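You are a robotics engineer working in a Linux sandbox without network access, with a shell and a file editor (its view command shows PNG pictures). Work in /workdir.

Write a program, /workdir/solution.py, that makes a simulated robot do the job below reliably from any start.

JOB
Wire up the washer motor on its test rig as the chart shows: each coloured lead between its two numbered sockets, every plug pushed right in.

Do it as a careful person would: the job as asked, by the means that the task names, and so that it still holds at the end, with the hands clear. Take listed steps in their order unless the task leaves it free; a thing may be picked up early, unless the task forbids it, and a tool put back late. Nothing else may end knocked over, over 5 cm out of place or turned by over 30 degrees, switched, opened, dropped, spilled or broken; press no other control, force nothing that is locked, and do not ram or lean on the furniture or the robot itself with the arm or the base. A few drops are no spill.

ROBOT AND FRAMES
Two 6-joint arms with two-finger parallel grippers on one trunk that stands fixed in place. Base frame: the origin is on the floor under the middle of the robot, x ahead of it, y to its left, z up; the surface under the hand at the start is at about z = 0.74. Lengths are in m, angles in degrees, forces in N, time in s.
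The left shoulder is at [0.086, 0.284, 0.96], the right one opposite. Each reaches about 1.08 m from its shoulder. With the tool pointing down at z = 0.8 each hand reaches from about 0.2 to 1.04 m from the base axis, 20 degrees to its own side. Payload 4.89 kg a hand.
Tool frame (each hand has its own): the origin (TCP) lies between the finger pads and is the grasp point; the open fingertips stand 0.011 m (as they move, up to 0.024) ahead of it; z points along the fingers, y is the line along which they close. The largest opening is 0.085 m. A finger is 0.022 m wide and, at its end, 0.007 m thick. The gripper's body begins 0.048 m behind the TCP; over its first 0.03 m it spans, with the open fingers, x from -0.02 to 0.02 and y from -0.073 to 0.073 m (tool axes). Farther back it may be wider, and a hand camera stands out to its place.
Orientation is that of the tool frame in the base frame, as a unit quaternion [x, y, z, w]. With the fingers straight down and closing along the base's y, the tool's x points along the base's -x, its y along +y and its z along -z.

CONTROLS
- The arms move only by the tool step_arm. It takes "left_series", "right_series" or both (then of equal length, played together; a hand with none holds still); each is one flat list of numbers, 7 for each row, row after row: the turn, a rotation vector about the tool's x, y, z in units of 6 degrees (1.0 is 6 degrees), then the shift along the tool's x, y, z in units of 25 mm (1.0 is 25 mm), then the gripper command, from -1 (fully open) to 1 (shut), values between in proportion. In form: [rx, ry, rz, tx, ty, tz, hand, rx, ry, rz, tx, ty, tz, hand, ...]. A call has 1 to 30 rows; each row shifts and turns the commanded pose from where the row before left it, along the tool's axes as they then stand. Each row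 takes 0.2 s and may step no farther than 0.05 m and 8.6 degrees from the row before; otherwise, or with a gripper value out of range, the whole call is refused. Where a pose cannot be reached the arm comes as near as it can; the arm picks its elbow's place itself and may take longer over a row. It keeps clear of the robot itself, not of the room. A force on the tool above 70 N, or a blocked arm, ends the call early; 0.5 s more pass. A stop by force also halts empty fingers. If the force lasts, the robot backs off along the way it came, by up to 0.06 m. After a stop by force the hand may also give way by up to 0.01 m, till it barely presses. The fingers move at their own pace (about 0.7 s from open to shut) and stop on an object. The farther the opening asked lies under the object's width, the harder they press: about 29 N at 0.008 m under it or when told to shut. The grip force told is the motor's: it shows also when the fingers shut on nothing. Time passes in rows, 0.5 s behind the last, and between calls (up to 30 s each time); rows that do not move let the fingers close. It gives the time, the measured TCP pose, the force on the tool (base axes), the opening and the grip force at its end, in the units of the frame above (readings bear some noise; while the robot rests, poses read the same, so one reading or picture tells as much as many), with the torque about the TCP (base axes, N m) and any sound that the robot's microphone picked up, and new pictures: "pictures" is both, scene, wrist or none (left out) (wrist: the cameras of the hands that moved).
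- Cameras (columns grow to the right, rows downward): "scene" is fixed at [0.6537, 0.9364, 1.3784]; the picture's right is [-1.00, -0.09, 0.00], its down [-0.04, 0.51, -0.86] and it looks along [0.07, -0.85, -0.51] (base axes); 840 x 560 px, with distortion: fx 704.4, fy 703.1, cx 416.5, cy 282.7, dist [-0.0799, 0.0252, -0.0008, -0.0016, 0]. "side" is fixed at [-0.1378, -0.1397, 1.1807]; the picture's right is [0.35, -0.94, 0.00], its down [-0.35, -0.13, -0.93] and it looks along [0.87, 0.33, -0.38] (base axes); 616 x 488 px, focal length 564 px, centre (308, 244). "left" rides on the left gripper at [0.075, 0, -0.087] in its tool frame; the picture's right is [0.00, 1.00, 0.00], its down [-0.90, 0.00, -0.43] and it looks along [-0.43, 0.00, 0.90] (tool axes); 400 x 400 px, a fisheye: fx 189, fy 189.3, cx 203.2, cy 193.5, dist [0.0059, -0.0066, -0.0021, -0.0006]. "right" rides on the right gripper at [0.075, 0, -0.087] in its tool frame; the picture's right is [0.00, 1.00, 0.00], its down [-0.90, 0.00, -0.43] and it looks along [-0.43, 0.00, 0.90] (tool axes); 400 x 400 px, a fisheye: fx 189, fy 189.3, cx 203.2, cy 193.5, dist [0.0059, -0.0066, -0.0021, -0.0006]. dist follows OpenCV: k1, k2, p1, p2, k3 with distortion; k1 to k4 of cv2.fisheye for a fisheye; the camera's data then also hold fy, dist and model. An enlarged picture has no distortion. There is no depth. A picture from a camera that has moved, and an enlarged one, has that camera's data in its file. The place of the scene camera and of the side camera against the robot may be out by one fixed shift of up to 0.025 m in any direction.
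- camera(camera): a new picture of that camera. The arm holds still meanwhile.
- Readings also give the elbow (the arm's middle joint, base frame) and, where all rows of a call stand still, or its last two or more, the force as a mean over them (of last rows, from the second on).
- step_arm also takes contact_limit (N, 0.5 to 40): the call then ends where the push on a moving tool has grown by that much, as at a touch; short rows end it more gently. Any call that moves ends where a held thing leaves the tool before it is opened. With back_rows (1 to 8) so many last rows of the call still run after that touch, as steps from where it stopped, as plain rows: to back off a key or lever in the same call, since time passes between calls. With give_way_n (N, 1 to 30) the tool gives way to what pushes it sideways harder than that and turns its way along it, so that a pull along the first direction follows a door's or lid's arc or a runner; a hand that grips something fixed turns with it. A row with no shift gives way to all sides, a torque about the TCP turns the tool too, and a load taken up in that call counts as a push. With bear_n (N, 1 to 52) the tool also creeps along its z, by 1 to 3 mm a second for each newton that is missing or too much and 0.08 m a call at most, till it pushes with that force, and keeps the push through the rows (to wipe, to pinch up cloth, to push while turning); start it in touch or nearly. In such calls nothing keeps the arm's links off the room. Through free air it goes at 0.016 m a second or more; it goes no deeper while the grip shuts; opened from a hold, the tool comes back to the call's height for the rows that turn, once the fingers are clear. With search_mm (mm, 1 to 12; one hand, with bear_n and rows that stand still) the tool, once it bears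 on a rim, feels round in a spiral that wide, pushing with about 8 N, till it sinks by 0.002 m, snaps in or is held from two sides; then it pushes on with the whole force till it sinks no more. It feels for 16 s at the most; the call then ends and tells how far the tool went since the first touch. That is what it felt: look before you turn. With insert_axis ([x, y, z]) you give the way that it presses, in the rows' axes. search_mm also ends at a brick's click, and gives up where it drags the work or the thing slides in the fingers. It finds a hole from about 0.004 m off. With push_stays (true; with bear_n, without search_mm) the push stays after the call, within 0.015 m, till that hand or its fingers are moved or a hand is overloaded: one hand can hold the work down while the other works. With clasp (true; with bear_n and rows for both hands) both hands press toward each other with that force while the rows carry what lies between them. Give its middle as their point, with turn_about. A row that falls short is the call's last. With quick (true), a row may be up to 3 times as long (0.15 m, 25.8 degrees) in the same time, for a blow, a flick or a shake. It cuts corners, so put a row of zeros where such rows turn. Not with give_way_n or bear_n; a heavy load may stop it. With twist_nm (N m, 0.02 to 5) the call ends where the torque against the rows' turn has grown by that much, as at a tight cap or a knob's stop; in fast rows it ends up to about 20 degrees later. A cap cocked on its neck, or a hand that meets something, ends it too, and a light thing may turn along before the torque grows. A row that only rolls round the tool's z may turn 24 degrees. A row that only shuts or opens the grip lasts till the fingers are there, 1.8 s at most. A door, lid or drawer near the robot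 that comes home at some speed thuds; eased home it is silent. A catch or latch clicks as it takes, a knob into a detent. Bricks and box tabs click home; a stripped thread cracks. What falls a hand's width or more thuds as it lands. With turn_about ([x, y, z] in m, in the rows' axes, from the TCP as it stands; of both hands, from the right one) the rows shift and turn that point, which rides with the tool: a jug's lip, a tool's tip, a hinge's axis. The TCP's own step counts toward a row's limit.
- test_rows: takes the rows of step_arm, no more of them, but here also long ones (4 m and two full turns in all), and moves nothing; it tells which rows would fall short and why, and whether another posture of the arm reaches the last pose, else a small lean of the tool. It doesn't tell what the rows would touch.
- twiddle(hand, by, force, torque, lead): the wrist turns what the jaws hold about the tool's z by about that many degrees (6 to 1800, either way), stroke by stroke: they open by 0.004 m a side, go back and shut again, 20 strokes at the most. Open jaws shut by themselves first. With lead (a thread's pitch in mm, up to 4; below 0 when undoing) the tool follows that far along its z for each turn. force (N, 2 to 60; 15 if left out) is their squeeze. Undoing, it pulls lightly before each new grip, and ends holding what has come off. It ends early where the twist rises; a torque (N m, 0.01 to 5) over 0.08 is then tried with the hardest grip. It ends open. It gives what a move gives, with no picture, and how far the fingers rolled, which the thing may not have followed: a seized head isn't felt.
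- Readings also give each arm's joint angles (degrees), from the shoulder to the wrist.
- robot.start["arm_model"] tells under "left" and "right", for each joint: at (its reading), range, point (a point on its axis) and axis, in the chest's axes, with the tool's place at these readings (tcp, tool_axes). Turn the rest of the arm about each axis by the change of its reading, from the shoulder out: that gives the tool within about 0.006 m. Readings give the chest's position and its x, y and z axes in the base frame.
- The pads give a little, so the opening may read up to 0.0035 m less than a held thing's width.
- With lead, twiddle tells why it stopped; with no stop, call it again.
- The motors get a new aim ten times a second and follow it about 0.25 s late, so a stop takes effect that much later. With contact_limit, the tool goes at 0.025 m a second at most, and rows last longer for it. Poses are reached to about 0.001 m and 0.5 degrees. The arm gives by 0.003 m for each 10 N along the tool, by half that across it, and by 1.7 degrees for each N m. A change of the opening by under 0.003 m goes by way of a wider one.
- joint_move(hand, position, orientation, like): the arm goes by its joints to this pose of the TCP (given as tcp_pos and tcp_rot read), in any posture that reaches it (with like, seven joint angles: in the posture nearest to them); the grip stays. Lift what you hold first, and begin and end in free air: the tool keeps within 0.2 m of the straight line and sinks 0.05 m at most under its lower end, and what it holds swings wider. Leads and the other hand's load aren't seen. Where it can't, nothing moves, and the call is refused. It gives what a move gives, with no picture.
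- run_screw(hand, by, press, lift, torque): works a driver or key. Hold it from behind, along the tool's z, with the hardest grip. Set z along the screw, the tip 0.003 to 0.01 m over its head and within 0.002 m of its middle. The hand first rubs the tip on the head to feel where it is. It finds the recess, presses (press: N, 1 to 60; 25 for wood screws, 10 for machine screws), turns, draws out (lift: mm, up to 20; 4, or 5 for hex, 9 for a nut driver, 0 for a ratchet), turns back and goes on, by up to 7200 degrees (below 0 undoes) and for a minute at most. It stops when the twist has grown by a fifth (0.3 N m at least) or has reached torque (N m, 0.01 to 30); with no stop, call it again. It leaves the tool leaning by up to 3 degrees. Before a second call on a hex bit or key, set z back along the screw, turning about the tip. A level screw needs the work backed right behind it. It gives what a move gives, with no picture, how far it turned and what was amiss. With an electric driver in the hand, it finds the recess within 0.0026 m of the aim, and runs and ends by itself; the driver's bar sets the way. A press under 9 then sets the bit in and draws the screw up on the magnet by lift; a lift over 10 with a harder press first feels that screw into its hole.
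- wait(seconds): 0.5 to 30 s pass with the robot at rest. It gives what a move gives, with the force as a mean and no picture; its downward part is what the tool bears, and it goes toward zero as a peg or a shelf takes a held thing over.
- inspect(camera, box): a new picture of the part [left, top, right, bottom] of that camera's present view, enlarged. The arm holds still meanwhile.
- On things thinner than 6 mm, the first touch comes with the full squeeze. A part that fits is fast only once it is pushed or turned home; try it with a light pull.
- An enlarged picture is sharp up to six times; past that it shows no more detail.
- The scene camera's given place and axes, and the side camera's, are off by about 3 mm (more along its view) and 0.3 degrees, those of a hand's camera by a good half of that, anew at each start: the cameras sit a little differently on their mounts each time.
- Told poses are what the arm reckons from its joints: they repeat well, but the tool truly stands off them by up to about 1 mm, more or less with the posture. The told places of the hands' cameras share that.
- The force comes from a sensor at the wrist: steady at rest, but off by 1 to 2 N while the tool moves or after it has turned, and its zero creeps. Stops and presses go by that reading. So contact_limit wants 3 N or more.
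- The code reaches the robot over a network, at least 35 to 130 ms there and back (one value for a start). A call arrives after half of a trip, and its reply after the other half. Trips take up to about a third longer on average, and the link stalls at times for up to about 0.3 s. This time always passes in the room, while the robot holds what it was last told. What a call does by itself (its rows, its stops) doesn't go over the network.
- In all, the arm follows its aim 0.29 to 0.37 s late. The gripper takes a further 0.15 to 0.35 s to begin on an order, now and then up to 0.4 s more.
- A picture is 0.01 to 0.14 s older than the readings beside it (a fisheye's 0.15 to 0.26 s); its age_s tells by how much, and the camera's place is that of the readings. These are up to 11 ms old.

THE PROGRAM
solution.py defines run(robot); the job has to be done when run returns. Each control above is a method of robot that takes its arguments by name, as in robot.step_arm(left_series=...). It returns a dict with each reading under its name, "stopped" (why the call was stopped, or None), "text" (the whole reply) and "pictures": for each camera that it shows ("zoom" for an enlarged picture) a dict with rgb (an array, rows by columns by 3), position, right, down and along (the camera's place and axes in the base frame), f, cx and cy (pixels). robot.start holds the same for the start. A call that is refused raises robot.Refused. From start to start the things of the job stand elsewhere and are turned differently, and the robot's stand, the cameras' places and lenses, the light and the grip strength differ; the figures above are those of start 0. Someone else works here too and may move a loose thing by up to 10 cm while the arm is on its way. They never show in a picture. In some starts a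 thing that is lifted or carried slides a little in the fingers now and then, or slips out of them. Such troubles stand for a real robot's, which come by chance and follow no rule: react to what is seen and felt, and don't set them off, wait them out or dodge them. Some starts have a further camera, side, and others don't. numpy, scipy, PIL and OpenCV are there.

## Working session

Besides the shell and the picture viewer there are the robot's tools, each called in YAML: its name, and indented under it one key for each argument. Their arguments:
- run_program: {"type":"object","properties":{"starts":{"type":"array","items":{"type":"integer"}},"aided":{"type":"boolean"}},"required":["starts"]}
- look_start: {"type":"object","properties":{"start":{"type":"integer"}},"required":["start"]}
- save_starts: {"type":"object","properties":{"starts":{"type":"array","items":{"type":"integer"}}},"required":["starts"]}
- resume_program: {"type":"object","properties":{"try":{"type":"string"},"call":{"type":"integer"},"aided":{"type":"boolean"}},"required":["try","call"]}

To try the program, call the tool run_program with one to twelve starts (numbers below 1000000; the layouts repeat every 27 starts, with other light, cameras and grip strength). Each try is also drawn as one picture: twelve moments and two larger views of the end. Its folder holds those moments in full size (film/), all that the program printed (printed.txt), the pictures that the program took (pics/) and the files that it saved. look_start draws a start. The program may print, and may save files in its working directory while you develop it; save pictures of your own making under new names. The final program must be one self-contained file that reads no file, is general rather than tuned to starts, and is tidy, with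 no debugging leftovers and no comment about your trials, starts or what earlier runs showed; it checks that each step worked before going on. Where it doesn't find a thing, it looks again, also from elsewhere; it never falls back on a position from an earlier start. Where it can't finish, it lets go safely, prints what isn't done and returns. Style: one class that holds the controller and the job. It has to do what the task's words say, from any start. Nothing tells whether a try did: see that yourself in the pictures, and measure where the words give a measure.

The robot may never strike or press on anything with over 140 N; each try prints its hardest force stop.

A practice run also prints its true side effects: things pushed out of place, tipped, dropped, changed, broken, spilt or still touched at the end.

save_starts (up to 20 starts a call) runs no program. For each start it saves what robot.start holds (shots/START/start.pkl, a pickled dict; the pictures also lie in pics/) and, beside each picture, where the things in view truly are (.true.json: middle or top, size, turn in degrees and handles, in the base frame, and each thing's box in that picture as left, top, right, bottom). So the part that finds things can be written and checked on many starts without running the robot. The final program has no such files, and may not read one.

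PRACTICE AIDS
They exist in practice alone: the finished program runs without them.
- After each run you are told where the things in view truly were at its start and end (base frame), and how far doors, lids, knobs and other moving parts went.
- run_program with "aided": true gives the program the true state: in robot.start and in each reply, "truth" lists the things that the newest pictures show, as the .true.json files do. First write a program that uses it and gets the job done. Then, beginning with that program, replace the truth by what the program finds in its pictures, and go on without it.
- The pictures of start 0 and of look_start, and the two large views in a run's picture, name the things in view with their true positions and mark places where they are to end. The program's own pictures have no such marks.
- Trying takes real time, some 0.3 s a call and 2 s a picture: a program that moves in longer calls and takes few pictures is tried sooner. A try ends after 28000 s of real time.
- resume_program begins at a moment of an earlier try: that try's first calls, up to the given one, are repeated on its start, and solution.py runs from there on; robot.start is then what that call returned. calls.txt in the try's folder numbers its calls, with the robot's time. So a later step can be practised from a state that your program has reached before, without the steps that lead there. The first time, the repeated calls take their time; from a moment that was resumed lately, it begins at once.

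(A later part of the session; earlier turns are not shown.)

run_program:
  starts: [224,225,226,227,228,229,230,231,232,233,234,235]

```text
start 224: the program ran to its end; ended at 1125 s after 554 calls; force stops 0; side effects: none; picture: runs/022_start224/film.png
truly, at the start (base frame, m): green lead middle [0.879, 0.246, 0.744]; green plug middle [0.925, 0.168, 0.746], turned -163.0 degrees; green plug middle [0.885, 0.156, 0.746], turned -164.0 degrees; black lead middle [0.886, 0.264, 0.744]; black plug middle [0.977, 0.271, 0.746], turned -98.0 degrees; black plug middle [0.969, 0.229, 0.746], turned -100.0 degrees; white lead middle [0.794, 0.173, 0.743]; white plug middle [0.83, 0.091, 0.746], turned -170.0 degrees; white plug middle [0.789, 0.084, 0.746], turned -170.0 degrees; red lead middle [0.727, 0.297, 0.743]; red plug middle [0.817, 0.292, 0.746], turned -107.0 degrees; red plug middle [0.805, 0.251, 0.746], turned -107.0 degrees; blue lead middle [0.462, -0.16, 0.743]; blue plug middle [0.552, -0.164, 0.746], turned -106.0 degrees; blue plug middle [0.541, -0.204, 0.746], turned -106.0 degrees; orange lead middle [0.697, 0.117, 0.743]
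truly, at the end (base frame, m): green lead middle [0.9, 0.213, 0.763]; green plug middle [0.976, 0.169, 0.78], turned -135.0 degrees; green plug middle [0.944, 0.137, 0.78], turned -135.0 degrees; black lead middle [0.834, 0.146, 0.764]; black plug middle [0.921, 0.114, 0.78], turned -135.0 degrees; black plug middle [0.866, 0.059, 0.78], turned -135.0 degrees; white lead middle [0.812, 0.124, 0.762]; white plug middle [0.898, 0.092, 0.78], turned -135.0 degrees; white plug middle [0.843, 0.036, 0.78], turned -135.0 degrees; red lead middle [0.733, 0.046, 0.765]; red plug middle [0.821, 0.014, 0.78], turned -135.0 degrees; red plug middle [0.765, -0.041, 0.78], turned -135.0 degrees; blue lead middle [0.688, -0.01, 0.769]; blue plug middle [0.798, -0.009, 0.78], turned -135.0 degrees; blue plug middle [0.688, -0.119, 0.78], turned -135.0 degrees; orange lead middle [0.668, -0.02, 0.761]
Setback with 3 plugs in: the fingers do not hold the plug by its barrel.
Done: every lead is wired as the chart shows, and every plug is seen right in.

start 225: the program ran to its end; ended at 1124 s after 546 calls; force stops 0; side effects: none; picture: runs/022_start225/film.png
truly, at the start (base frame, m): green lead middle [0.738, 0.22, 0.743]; green plug middle [0.805, 0.159, 0.746], turned -146.0 degrees; green plug middle [0.77, 0.135, 0.746], turned -146.0 degrees; black lead middle [0.717, 0.457, 0.742]; black plug middle [0.795, 0.411, 0.746], turned -134.0 degrees; black plug middle [0.765, 0.381, 0.746], turned -134.0 degrees; white lead middle [0.589, 0.183, 0.743]; white plug middle [0.678, 0.168, 0.746], turned -113.0 degrees; white plug middle [0.661, 0.129, 0.746], turned -113.0 degrees; red lead middle [0.777, 0.318, 0.743]; red plug middle [0.84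, 0.254, 0.746], turned -149.0 degrees; red plug middle [0.804, 0.232, 0.746], turned -149.0 degrees; blue lead middle [0.466, -0.081, 0.743]; blue plug middle [0.522, -0.152, 0.746], turned -155.0 degrees; blue plug middle [0.484, -0.17, 0.746], turned -155.0 degrees; orange lead middle [0.637, 0.066, 0.743]
truly, at the end (base frame, m): green lead middle [0.865, 0.249, 0.762]; green plug middle [0.941, 0.205, 0.78], turned -135.0 degrees; green plug middle [0.908, 0.172, 0.78], turned -135.0 degrees; black lead middle [0.798, 0.181, 0.765]; black plug middle [0.886, 0.15, 0.78], turned -135.0 degrees; black plug middle [0.83, 0.094, 0.78], turned -135.0 degrees; white lead middle [0.776, 0.159, 0.766]; white plug middle [0.863, 0.127, 0.78], turned -135.0 degrees; white plug middle [0.808, 0.072, 0.78], turned -135.0 degrees; red lead middle [0.698, 0.081, 0.763]; red plug middle [0.785, 0.049, 0.78], turned -135.0 degrees; red plug middle [0.73, -0.006, 0.78], turned -135.0 degrees; blue lead middle [0.652, 0.026, 0.769]; blue plug middle [0.763, 0.027, 0.78], turned -135.0 degrees; blue plug middle [0.652, -0.084, 0.78], turned -135.0 degrees; orange lead middle [0.632, 0.014, 0.761]
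Done: every lead is wired as the chart shows, and every plug is seen right in.

start 226: the program ran to its end; ended at 1085 s after 551 calls; force stops 0; side effects: none; picture: runs/022_start226/film.png
truly, at the start (base frame, m): green lead middle [0.726, 0.426, 0.743]; green plug middle [0.783, 0.356, 0.746], turned -154.0 degrees; green plug middle [0.745, 0.338, 0.746], turned -155.0 degrees; black lead middle [0.785, 0.509, 0.743]; black plug middle [0.875, 0.507, 0.746], turned -105.0 degrees; black plug middle [0.865, 0.466, 0.746], turned -105.0 degrees; white lead middle [0.734, 0.329, 0.743]; white plug middle [0.79, 0.258, 0.746], turned -156.0 degrees; white plug middle [0.751, 0.241, 0.746], turned -156.0 degrees; red lead middle [0.831, 0.439, 0.743]; red plug middle [0.918, 0.415, 0.746], turned -119.0 degrees; red plug middle [0.898, 0.378, 0.746], turned -119.0 degrees; blue lead middle [0.468, 0.001, 0.743]; blue plug middle [0.53, -0.043, 0.746], turned -117.0 degrees; blue plug middle [0.511, -0.08, 0.746], turned -117.0 degrees; orange lead middle [0.651, 0.274, 0.743]
truly, at the end (base frame, m): green lead middle [0.9, 0.355, 0.764]; green plug middle [0.976, 0.311, 0.78], turned -135.0 degrees; green plug middle [0.944, 0.278, 0.78], turned -135.0 degrees; black lead middle [0.834, 0.288, 0.765]; black plug middle [0.921, 0.256, 0.78], turned -135.0 degrees; black plug middle [0.866, 0.2, 0.78], turned -135.0 degrees; white lead middle [0.811, 0.265, 0.764]; white plug middle [0.898, 0.233, 0.78], turned -135.0 degrees; white plug middle [0.843, 0.178, 0.78], turned -135.0 degrees; red lead middle [0.733, 0.187, 0.763]; red plug middle [0.821, 0.155, 0.78], turned -135.0 degrees; red plug middle [0.765, 0.1, 0.78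], turned -135.0 degrees; blue lead middle [0.7, 0.134, 0.762]; blue plug middle [0.798, 0.133, 0.78], turned -135.0 degrees; blue plug middle [0.688, 0.022, 0.78], turned -135.0 degrees; orange lead middle [0.667, 0.121, 0.763]
Setback with 1 plugs in: the plug sits badly in the fingers.
Done: every lead is wired as the chart shows, and every plug is seen right in.

start 227: the program ran to its end; ended at 1063 s after 527 calls; force stops 0; side effects: none; picture: runs/022_start227/film.png
truly, at the start (base frame, m): green lead middle [0.796, 0.361, 0.743]; green plug middle [0.85, 0.288, 0.746], turned -157.0 degrees; green plug middle [0.811, 0.272, 0.746], turned -157.0 degrees; black lead middle [0.824, 0.494, 0.745]; black plug middle [0.91, 0.482, 0.746], turned -114.0 degrees; black plug middle [0.898, 0.438, 0.746], turned -116.0 degrees; white lead middle [0.676, 0.187, 0.743]; white plug middle [0.735, 0.138, 0.746], turned -123.0 degrees; white plug middle [0.712, 0.103, 0.746], turned -123.0 degrees; red lead middle [0.786, 0.477, 0.743]; red plug middle [0.835, 0.399, 0.746], turned -157.0 degrees; red plug middle [0.794, 0.39, 0.746], turned -161.0 degrees; blue lead middle [0.483, 0.015, 0.743]; blue plug middle [0.569, -0.011, 0.746], turned -120.0 degrees; blue plug middle [0.548, -0.048, 0.746], turned -120.0 degrees; orange lead middle [0.553, 0.241, 0.743]
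truly, at the end (base frame, m): green lead middle [0.901, 0.354, 0.761]; green plug middle [0.976, 0.311, 0.78], turned -135.0 degrees; green plug middle [0.944, 0.278, 0.78], turned -135.0 degrees; black lead middle [0.836, 0.288, 0.761]; black plug middle [0.921, 0.256, 0.78], turned -135.0 degrees; black plug middle [0.866, 0.201, 0.78], turned -135.0 degrees; white lead middle [0.828, 0.274, 0.763]; white plug middle [0.898, 0.233, 0.78], turned -135.0 degrees; white plug middle [0.843, 0.178, 0.78], turned -135.0 degrees; red lead middle [0.734, 0.187, 0.762]; red plug middle [0.821, 0.155, 0.78], turned -135.0 degrees; red plug middle [0.765, 0.1, 0.78], turned -135.0 degrees; blue lead middle [0.688, 0.131, 0.765]; blue plug middle [0.798, 0.133, 0.78], turned -135.0 degrees; blue plug middle [0.688, 0.022, 0.78], turned -135.0 degrees; orange lead middle [0.667, 0.122, 0.764]
Done: every lead is wired as the chart shows, and every plug is seen right in.

start 228: the program ran to its end; ended at 1059 s after 526 calls; force stops 0; side effects: none; picture: runs/022_start228/film.png
truly, at the start (base frame, m): green lead middle [0.672, 0.143, 0.743]; green plug middle [0.76, 0.121, 0.746], turned -117.0 degrees; green plug middle [0.74, 0.084, 0.746], turned -117.0 degrees; black lead middle [0.823, 0.302, 0.743]; black plug middle [0.904, 0.265, 0.746], turned -128.0 degrees; black plug middle [0.879, 0.232, 0.746], turned -128.0 degrees; white lead middle [0.654, 0.245, 0.743]; white plug middle [0.699, 0.167, 0.746], turned -164.0 degrees; white plug middle [0.653, 0.153, 0.746], turned -168.0 degrees; red lead middle [0.734, 0.229, 0.743]; red plug middle [0.821, 0.208, 0.746], turned -117.0 degrees; red plug middle [0.802, 0.171, 0.746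], turned -117.0 degrees; blue lead middle [0.39, -0.169, 0.743]; blue plug middle [0.48, -0.172, 0.746], turned -105.0 degrees; blue plug middle [0.468, -0.212, 0.746], turned -105.0 degrees; orange lead middle [0.577, 0.011, 0.743]
truly, at the end (base frame, m): green lead middle [0.865, 0.248, 0.761]; green plug middle [0.941, 0.205, 0.78], turned -135.0 degrees; green plug middle [0.908, 0.172, 0.78], turned -135.0 degrees; black lead middle [0.799, 0.181, 0.763]; black plug middle [0.886, 0.15, 0.78], turned -135.0 degrees; black plug middle [0.83, 0.094, 0.78], turned -135.0 degrees; white lead middle [0.775, 0.159, 0.764]; white plug middle [0.863, 0.127, 0.78], turned -135.0 degrees; white plug middle [0.808, 0.072, 0.78], turned -135.0 degrees; red lead middle [0.698, 0.08, 0.761]; red plug middle [0.785, 0.049, 0.78], turned -135.0 degrees; red plug middle [0.73, -0.006, 0.78], turned -135.0 degrees; blue lead middle [0.653, 0.026, 0.768]; blue plug middle [0.763, 0.026, 0.78], turned -135.0 degrees; blue plug middle [0.652, -0.084, 0.78], turned -135.0 degrees; orange lead middle [0.637, 0.019, 0.763]
Done: every lead is wired as the chart shows, and every plug is seen right in.

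start 229: the program ran to its end; ended at 1080 s after 524 calls; force stops 0; side effects: none; picture: runs/022_start229/film.png
truly, at the start (base frame, m): green lead middle [0.734, 0.249, 0.743]; green plug middle [0.794, 0.183, 0.746], turned -151.0 degrees; green plug middle [0.757, 0.162, 0.746], turned -151.0 degrees; black lead middle [0.869, 0.414, 0.743]; black plug middle [0.901, 0.33, 0.746], turned -172.0 degrees; black plug middle [0.859, 0.324, 0.746], turned -173.0 degrees; white lead middle [0.721, 0.14, 0.743]; white plug middle [0.788, 0.08, 0.746], turned -145.0 degrees; white plug middle [0.754, 0.056, 0.746], turned -145.0 degrees; red lead middle [0.843, 0.335, 0.743]; red plug middle [0.89, 0.258, 0.746], turned -162.0 degrees; red plug middle [0.85, 0.245, 0.746], turned -162.0 degrees; blue lead middle [0.498, -0.123, 0.743]; blue plug middle [0.557, -0.192, 0.746], turned -153.0 degrees; blue plug middle [0.519, -0.211, 0.746], turned -153.0 degrees; orange lead middle [0.634, 0.033, 0.743]
truly, at the end (base frame, m): green lead middle [0.9, 0.212, 0.761]; green plug middle [0.976, 0.169, 0.78], turned -135.0 degrees; green plug middle [0.944, 0.137, 0.78], turned -135.0 degrees; black lead middle [0.835, 0.146, 0.762]; black plug middle [0.921, 0.114, 0.78], turned -135.0 degrees; black plug middle [0.866, 0.059, 0.78], turned -135.0 degrees; white lead middle [0.811, 0.124, 0.765]; white plug middle [0.898, 0.092, 0.78], turned -135.0 degrees; white plug middle [0.843, 0.037, 0.78], turned -135.0 degrees; red lead middle [0.735, 0.046, 0.761]; red plug middle [0.821, 0.014, 0.78], turned -135.0 degrees; red plug middle [0.765, -0.041, 0.78], turned -135.0 degrees; blue lead middle [0.688, -0.01, 0.767]; blue plug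 middle [0.798, -0.009, 0.78], turned -135.0 degrees; blue plug middle [0.688, -0.119, 0.78], turned -135.0 degrees; orange lead middle [0.667, -0.021, 0.761]
Done: every lead is wired as the chart shows, and every plug is seen right in.

start 230: the program ran to its end; ended at 1071 s after 530 calls; force stops 0; side effects: none; picture: runs/022_start230/film.png
truly, at the start (base frame, m): green lead middle [0.672, 0.355, 0.743]; green plug middle [0.739, 0.295, 0.746], turned -146.0 degrees; green plug middle [0.704, 0.271, 0.746], turned -146.0 degrees; black lead middle [0.871, 0.412, 0.743]; black plug middle [0.949, 0.367, 0.746], turned -133.0 degrees; black plug middle [0.92, 0.336, 0.746], turned -133.0 degrees; white lead middle [0.691, 0.244, 0.743]; white plug middle [0.774, 0.205, 0.746], turned -133.0 degrees; white plug middle [0.745, 0.175, 0.746], turned -133.0 degrees; red lead middle [0.715, 0.414, 0.743]; red plug middle [0.801, 0.386, 0.746], turned -121.0 degrees; red plug middle [0.779, 0.35, 0.746], turned -121.0 degrees; blue lead middle [0.48, -0.006, 0.743]; blue plug middle [0.543, -0.071, 0.746], turned -150.0 degrees; blue plug middle [0.506, -0.092, 0.746], turned -150.0 degrees; orange lead middle [0.599, 0.224, 0.743]
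truly, at the end (base frame, m): green lead middle [0.865, 0.32, 0.764]; green plug middle [0.941, 0.275, 0.78], turned -135.0 degrees; green plug middle [0.908, 0.243, 0.78], turned -135.0 degrees; black lead middle [0.799, 0.252, 0.763]; black plug middle [0.886, 0.22, 0.78], turned -135.0 degrees; black plug middle [0.83, 0.165, 0.78], turned -135.0 degrees; white lead middle [0.772, 0.226, 0.764]; white plug middle [0.863, 0.198, 0.78], turned -135.0 degrees; white plug middle [0.808, 0.142, 0.78], turned -135.0 degrees; red lead middle [0.698, 0.152, 0.764]; red plug middle [0.785, 0.12, 0.78], turned -135.0 degrees; red plug middle [0.73, 0.065, 0.78], turned -135.0 degrees; blue lead middle [0.653, 0.096, 0.768]; blue plug middle [0.763, 0.097, 0.78], turned -135.0 degrees; blue plug middle [0.652, -0.013, 0.78], turned -135.0 degrees; orange lead middle [0.632, 0.086, 0.761]
Done: every lead is wired as the chart shows, and every plug is seen right in.

start 231: the program ran to its end; ended at 1227 s after 594 calls; force stops 0; side effects: none; picture: runs/022_start231/film.png
truly, at the start (base frame, m): green lead middle [0.758, 0.289, 0.743]; green plug middle [0.835, 0.242, 0.746], turned -135.0 degrees; green plug middle [0.805, 0.212, 0.746], turned -135.0 degrees; black lead middle [0.89, 0.465, 0.743]; black plug middle [0.948, 0.397, 0.746], turned -153.0 degrees; black plug middle [0.911, 0.378, 0.746], turned -153.0 degrees; white lead middle [0.714, 0.166, 0.743]; white plug middle [0.779, 0.103, 0.746], turned -148.0 degrees; white plug middle [0.743, 0.081, 0.746], turned -148.0 degrees; red lead middle [0.85, 0.376, 0.743]; red plug middle [0.9, 0.301, 0.746], turned -160.0 degrees; red plug middle [0.861, 0.287, 0.746],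 turned -160.0 degrees; blue lead middle [0.426, 0.047, 0.743]; blue plug middle [0.509, 0.012, 0.746], turned -126.0 degrees; blue plug middle [0.485, -0.022, 0.746], turned -126.0 degrees; orange lead middle [0.574, 0.183, 0.743]
truly, at the end (base frame, m): green lead middle [0.902, 0.285, 0.762]; green plug middle [0.976, 0.24, 0.78], turned -135.0 degrees; green plug middle [0.944, 0.208, 0.78], turned -135.0 degrees; black lead middle [0.834, 0.217, 0.765]; black plug middle [0.921, 0.185, 0.78], turned -135.0 degrees; black plug middle [0.866, 0.13, 0.78], turned -135.0 degrees; white lead middle [0.811, 0.194, 0.763]; white plug middle [0.898, 0.162, 0.78], turned -135.0 degrees; white plug middle [0.843, 0.107, 0.78], turned -135.0 degrees; red lead middle [0.734, 0.116, 0.762]; red plug middle [0.821, 0.085, 0.78], turned -135.0 degrees; red plug middle [0.765, 0.029, 0.78], turned -135.0 degrees; blue lead middle [0.689, 0.061, 0.765]; blue plug middle [0.798, 0.062, 0.78], turned -135.0 degrees; blue plug middle [0.688, -0.048, 0.78], turned -135.0 degrees; orange lead middle [0.664, 0.049, 0.766]
Setback with 1 plugs in: the fingers do not hold the plug by its barrel.
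Setback with 11 plugs in: the fingers do not hold the plug by its barrel.
Setback with 14 plugs in: stopped in row 14 (left hand): the force on the tool changed by as much as was asked; the commanded pose now lies on the row's line, as far along as the tool got.
Done: every lead is wired as the chart shows, and every plug is seen right in.

start 232: the program ran to its end; ended at 1062 s after 527 calls; force stops 0; side effects: none; picture: runs/022_start232/film.png
truly, at the start (base frame, m): green lead middle [0.738, 0.254, 0.743]; green plug middle [0.807, 0.197, 0.746], turned -143.0 degrees; green plug middle [0.774, 0.172, 0.746], turned -143.0 degrees; black lead middle [0.852, 0.464, 0.743]; black plug middle [0.921, 0.407, 0.746], turned -143.0 degrees; black plug middle [0.888, 0.381, 0.746], turned -143.0 degrees; white lead middle [0.627, 0.134, 0.743]; white plug middle [0.713, 0.111, 0.746], turned -119.0 degrees; white plug middle [0.693, 0.074, 0.746], turned -119.0 degrees; red lead middle [0.801, 0.403, 0.743]; red plug middle [0.856, 0.332, 0.746], turned -156.0 degrees; red plug middle [0.818, 0.315, 0.746], turned -156.0 degrees; blue lead middle [0.453, -0.02, 0.743]; blue plug middle [0.521, -0.079, 0.746], turned -144.0 degrees; blue plug middle [0.487, -0.104, 0.746], turned -144.0 degrees; orange lead middle [0.545, 0.056, 0.743]
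truly, at the end (base frame, m): green lead middle [0.865, 0.319, 0.763]; green plug middle [0.941, 0.276, 0.78], turned -135.0 degrees; green plug middle [0.908, 0.243, 0.78], turned -135.0 degrees; black lead middle [0.799, 0.252, 0.761]; black plug middle [0.886, 0.22, 0.78], turned -135.0 degrees; black plug middle [0.83, 0.165, 0.78], turned -135.0 degrees; white lead middle [0.776, 0.229, 0.762]; white plug middle [0.863, 0.198, 0.78], turned -135.0 degrees; white plug middle [0.808, 0.142, 0.78], turned -135.0 degrees; red lead middle [0.699, 0.152, 0.762]; red plug middle [0.785, 0.12, 0.78], turned -135.0 degrees; red plug middle [0.73, 0.065, 0.78], turned -135.0 degrees; blue lead middle [0.652, 0.096, 0.768]; blue plug middle [0.763, 0.097, 0.78], turned -135.0 degrees; blue plug middle [0.652, -0.013, 0.78], turned -135.0 degrees; orange lead middle [0.631, 0.085, 0.761]
Done: every lead is wired as the chart shows, and every plug is seen right in.

start 233: the program ran to its end; ended at 1130 s after 546 calls; force stops 0; side effects: none; picture: runs/022_start233/film.png
truly, at the start (base frame, m): green lead middle [0.677, 0.25, 0.743]; green plug middle [0.766, 0.233, 0.746], turned -114.0 degrees; green plug middle [0.748, 0.195, 0.746], turned -114.0 degrees; black lead middle [0.845, 0.449, 0.743]; black plug middle [0.92, 0.4, 0.746], turned -137.0 degrees; black plug middle [0.89, 0.371, 0.746], turned -137.0 degrees; white lead middle [0.668, 0.174, 0.743]; white plug middle [0.749, 0.136, 0.746], turned -128.0 degrees; white plug middle [0.723, 0.103, 0.746], turned -128.0 degrees; red lead middle [0.797, 0.283, 0.743]; red plug middle [0.881, 0.251, 0.746], turned -125.0 degrees; red plug middle [0.857, 0.216, 0.746],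 turned -125.0 degrees; blue lead middle [0.412, -0.183, 0.743]; blue plug middle [0.501, -0.199, 0.746], turned -114.0 degrees; blue plug middle [0.484, -0.238, 0.746], turned -114.0 degrees; orange lead middle [0.54, -0.026, 0.743]
truly, at the end (base frame, m): green lead middle [0.864, 0.248, 0.764]; green plug middle [0.941, 0.205, 0.78], turned -135.0 degrees; green plug middle [0.908, 0.172, 0.78], turned -135.0 degrees; black lead middle [0.799, 0.182, 0.765]; black plug middle [0.886, 0.15, 0.78], turned -135.0 degrees; black plug middle [0.83, 0.094, 0.78], turned -135.0 degrees; white lead middle [0.776, 0.158, 0.761]; white plug middle [0.863, 0.127, 0.78], turned -135.0 degrees; white plug middle [0.808, 0.072, 0.78], turned -135.0 degrees; red lead middle [0.7, 0.081, 0.761]; red plug middle [0.785, 0.049, 0.78], turned -135.0 degrees; red plug middle [0.73, -0.006, 0.78], turned -135.0 degrees; blue lead middle [0.653, 0.025, 0.765]; blue plug middle [0.763, 0.027, 0.78], turned -135.0 degrees; blue plug middle [0.652, -0.084, 0.78], turned -135.0 degrees; orange lead middle [0.631, 0.015, 0.764]
Setback with 5 plugs in: the plug sits badly in the fingers.
Done: every lead is wired as the chart shows, and every plug is seen right in.

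start 234: the program ran to its end; ended at 1070 s after 524 calls; force stops 0; side effects: none; picture: runs/022_start234/film.png
truly, at the start (base frame, m): green lead middle [0.694, 0.322, 0.743]; green plug middle [0.771, 0.277, 0.746], turned -134.0 degrees; green plug middle [0.742, 0.246, 0.746], turned -134.0 degrees; black lead middle [0.897, 0.465, 0.743]; black plug middle [0.969, 0.412, 0.746], turned -140.0 degrees; black plug middle [0.937, 0.385, 0.746], turned -140.0 degrees; white lead middle [0.668, 0.229, 0.743]; white plug middle [0.75, 0.194, 0.746], turned -127.0 degrees; white plug middle [0.725, 0.16, 0.746], turned -127.0 degrees; red lead middle [0.747, 0.467, 0.743]; red plug middle [0.808, 0.401, 0.746], turned -151.0 degrees; red plug middle [0.772, 0.38, 0.746], turned -151.0 degrees; blue lead middle [0.424, 0.14, 0.743]; blue plug middle [0.464, 0.059, 0.746], turned -167.0 degrees; blue plug middle [0.424, 0.05, 0.746], turned -166.0 degrees; orange lead middle [0.63, 0.181, 0.743]
truly, at the end (base frame, m): green lead middle [0.865, 0.319, 0.763]; green plug middle [0.941, 0.276, 0.78], turned -135.0 degrees; green plug middle [0.908, 0.243, 0.78], turned -135.0 degrees; black lead middle [0.799, 0.252, 0.762]; black plug middle [0.886, 0.22, 0.78], turned -135.0 degrees; black plug middle [0.83, 0.165, 0.78], turned -135.0 degrees; white lead middle [0.776, 0.23, 0.764]; white plug middle [0.863, 0.198, 0.78], turned -135.0 degrees; white plug middle [0.808, 0.143, 0.78], turned -135.0 degrees; red lead middle [0.698, 0.151, 0.762]; red plug middle [0.785, 0.12, 0.78], turned -135.0 degrees; red plug middle [0.73, 0.065, 0.78], turned -135.0 degrees; blue lead middle [0.653, 0.097, 0.768]; blue plug middle [0.763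, 0.097, 0.78], turned -135.0 degrees; blue plug middle [0.652, -0.013, 0.78], turned -135.0 degrees; orange lead middle [0.632, 0.086, 0.761]
Done: every lead is wired as the chart shows, and every plug is seen right in.

start 235: the program ran to its end; ended at 1026 s after 529 calls; force stops 0; side effects: none; picture: runs/022_start235/film.png
truly, at the start (base frame, m): green lead middle [0.739, 0.184, 0.743]; green plug middle [0.828, 0.169, 0.746], turned -113.0 degrees; green plug middle [0.811, 0.13, 0.746], turned -113.0 degrees; black lead middle [0.812, 0.447, 0.743]; black plug middle [0.899, 0.422, 0.746], turned -120.0 degrees; black plug middle [0.878, 0.385, 0.746], turned -120.0 degrees; white lead middle [0.663, 0.21, 0.743]; white plug middle [0.75, 0.187, 0.746], turned -117.0 degrees; white plug middle [0.731, 0.149, 0.746], turned -117.0 degrees; red lead middle [0.779, 0.402, 0.743]; red plug middle [0.856, 0.357, 0.746], turned -134.0 degrees; red plug middle [0.827, 0.326, 0.746], turned -134.0 degrees; blue lead middle [0.576, 0.033, 0.743]; blue plug middle [0.646, -0.024, 0.746], turned -143.0 degrees; blue plug middle [0.612, -0.05, 0.746], turned -142.0 degrees; orange lead middle [0.605, 0.047, 0.744]
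truly, at the end (base frame, m): green lead middle [0.901, 0.284, 0.761]; green plug middle [0.976, 0.24, 0.78], turned -135.0 degrees; green plug middle [0.944, 0.208, 0.78], turned -135.0 degrees; black lead middle [0.834, 0.217, 0.763]; black plug middle [0.921, 0.185, 0.78], turned -135.0 degrees; black plug middle [0.866, 0.13, 0.78], turned -135.0 degrees; white lead middle [0.812, 0.196, 0.766]; white plug middle [0.898, 0.162, 0.78], turned -135.0 degrees; white plug middle [0.843, 0.107, 0.78], turned -135.0 degrees; red lead middle [0.733, 0.116, 0.764]; red plug middle [0.821, 0.085, 0.78], turned -135.0 degrees; red plug middle [0.765, 0.029, 0.78], turned -135.0 degrees; blue lead middle [0.687, 0.061, 0.77]; blue plug middle [0.798, 0.062, 0.78], turned -135.0 degrees; blue plug middle [0.688, -0.048, 0.78], turned -135.0 degrees; orange lead middle [0.665, 0.047, 0.761]
Done: every lead is wired as the chart shows, and every plug is seen right in.
```

```bash
cd /workdir && cat ends.py && python3 ends.py 22 && ls runs/022_start231 runs/022_start231/film | head -40
```

```text
# ends.py RUN : the last six close-ups (the final check) of each try, one strip per try
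import sys,glob,cv2,numpy as np
rows=[]
for d in sorted(glob.glob(f'runs/{int(sys.argv[1]):03d}_*')):
    fs=sorted(glob.glob(d+'/pics/*_zoom.png'),key=lambda f:int(f.split('/')[-1].split('_')[0]))[-6:]
    r=np.hstack([cv2.resize(cv2.imread(f)[160:285],(272,85),interpolation=cv2.INTER_AREA) for f in fs])
    cv2.putText(r,d.split('start')[1],(1500,70),0,.8,(0,255,255),2);rows.append(r)
cv2.imwrite('v/s.png',np.vstack(rows))
runs/022_start231:
calls.txt
film
film.png
pics
printed.txt
solution.py

runs/022_start231/film:
00_0s.png
01_35s.png
02_76s.png
03_139s.png
04_202s.png
05_282s.png
06_394s.png
07_553s.png
08_726s.png
09_897s.png
10_1056s.png
11_1227s.png
```

View /workdir/v/s.png

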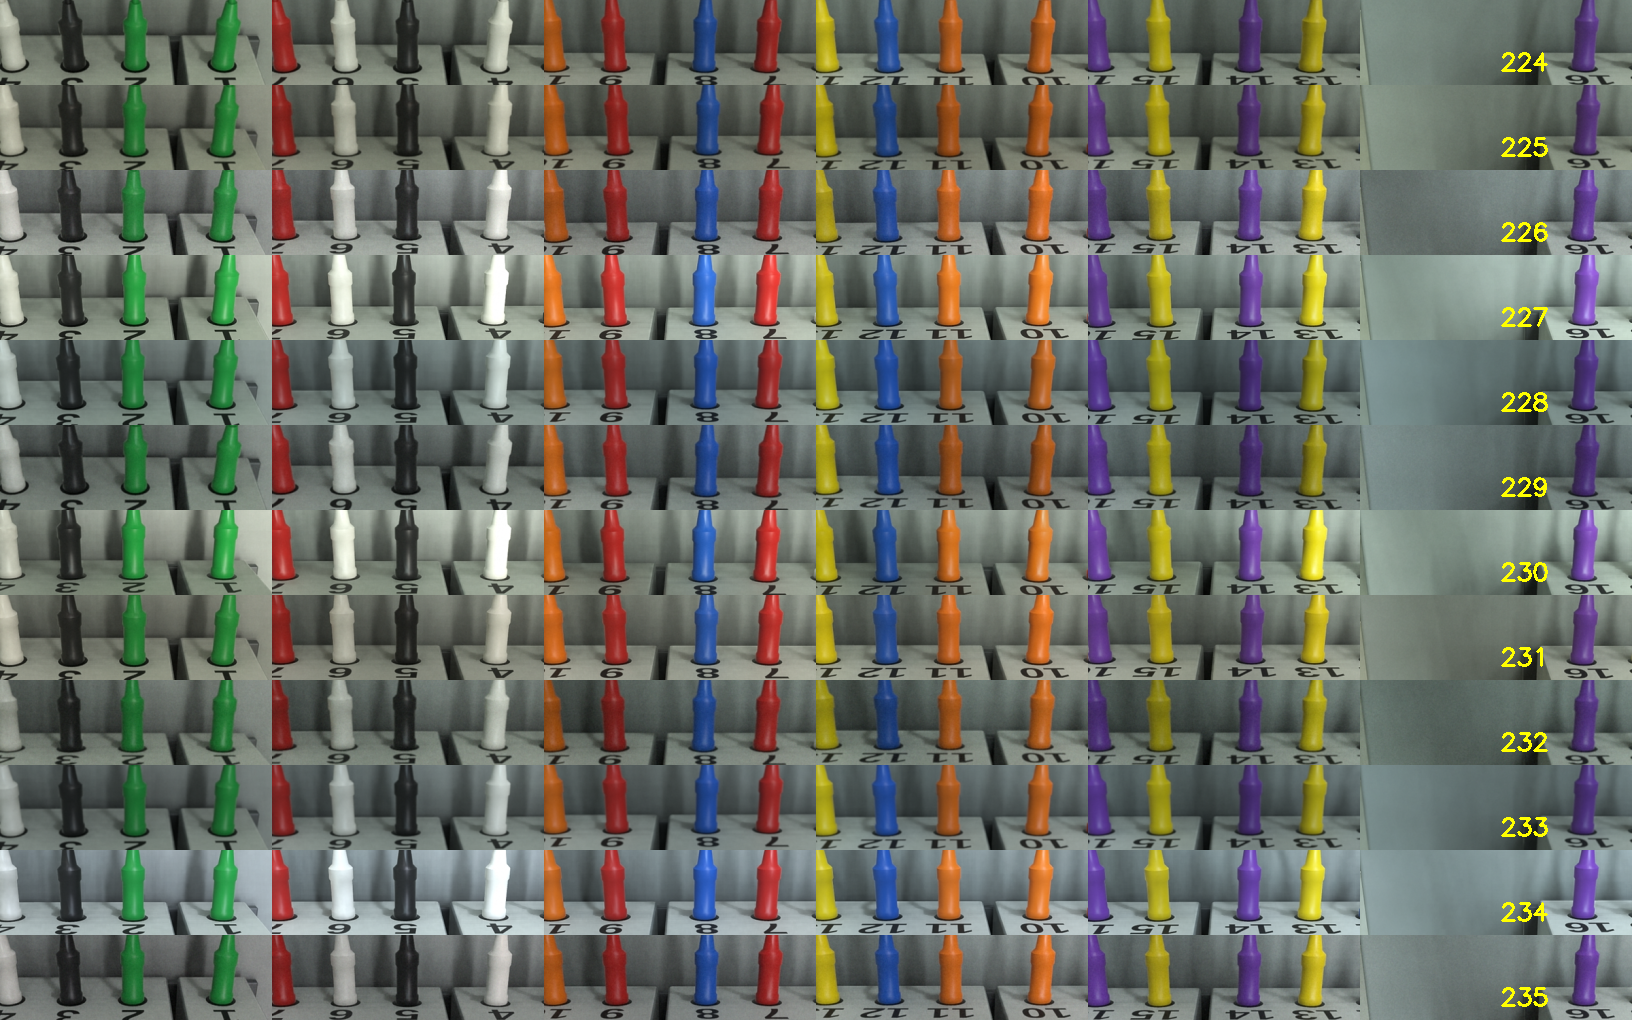

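```bash
cd /workdir && head -5 runs/022_start231/calls.txt | cut -c1-300; echo ...; grep -n -i -E "thud|leaves|left the|slid|slip|stopped" runs/022_start231/calls.txt | cut -c1-260 | tail -50
```

```text
1 3.4 s step_arm
2 6.2 s step_arm
3 6.3 s inspect
4 7.2 s inspect
5 11.4 s step_arm
...
```

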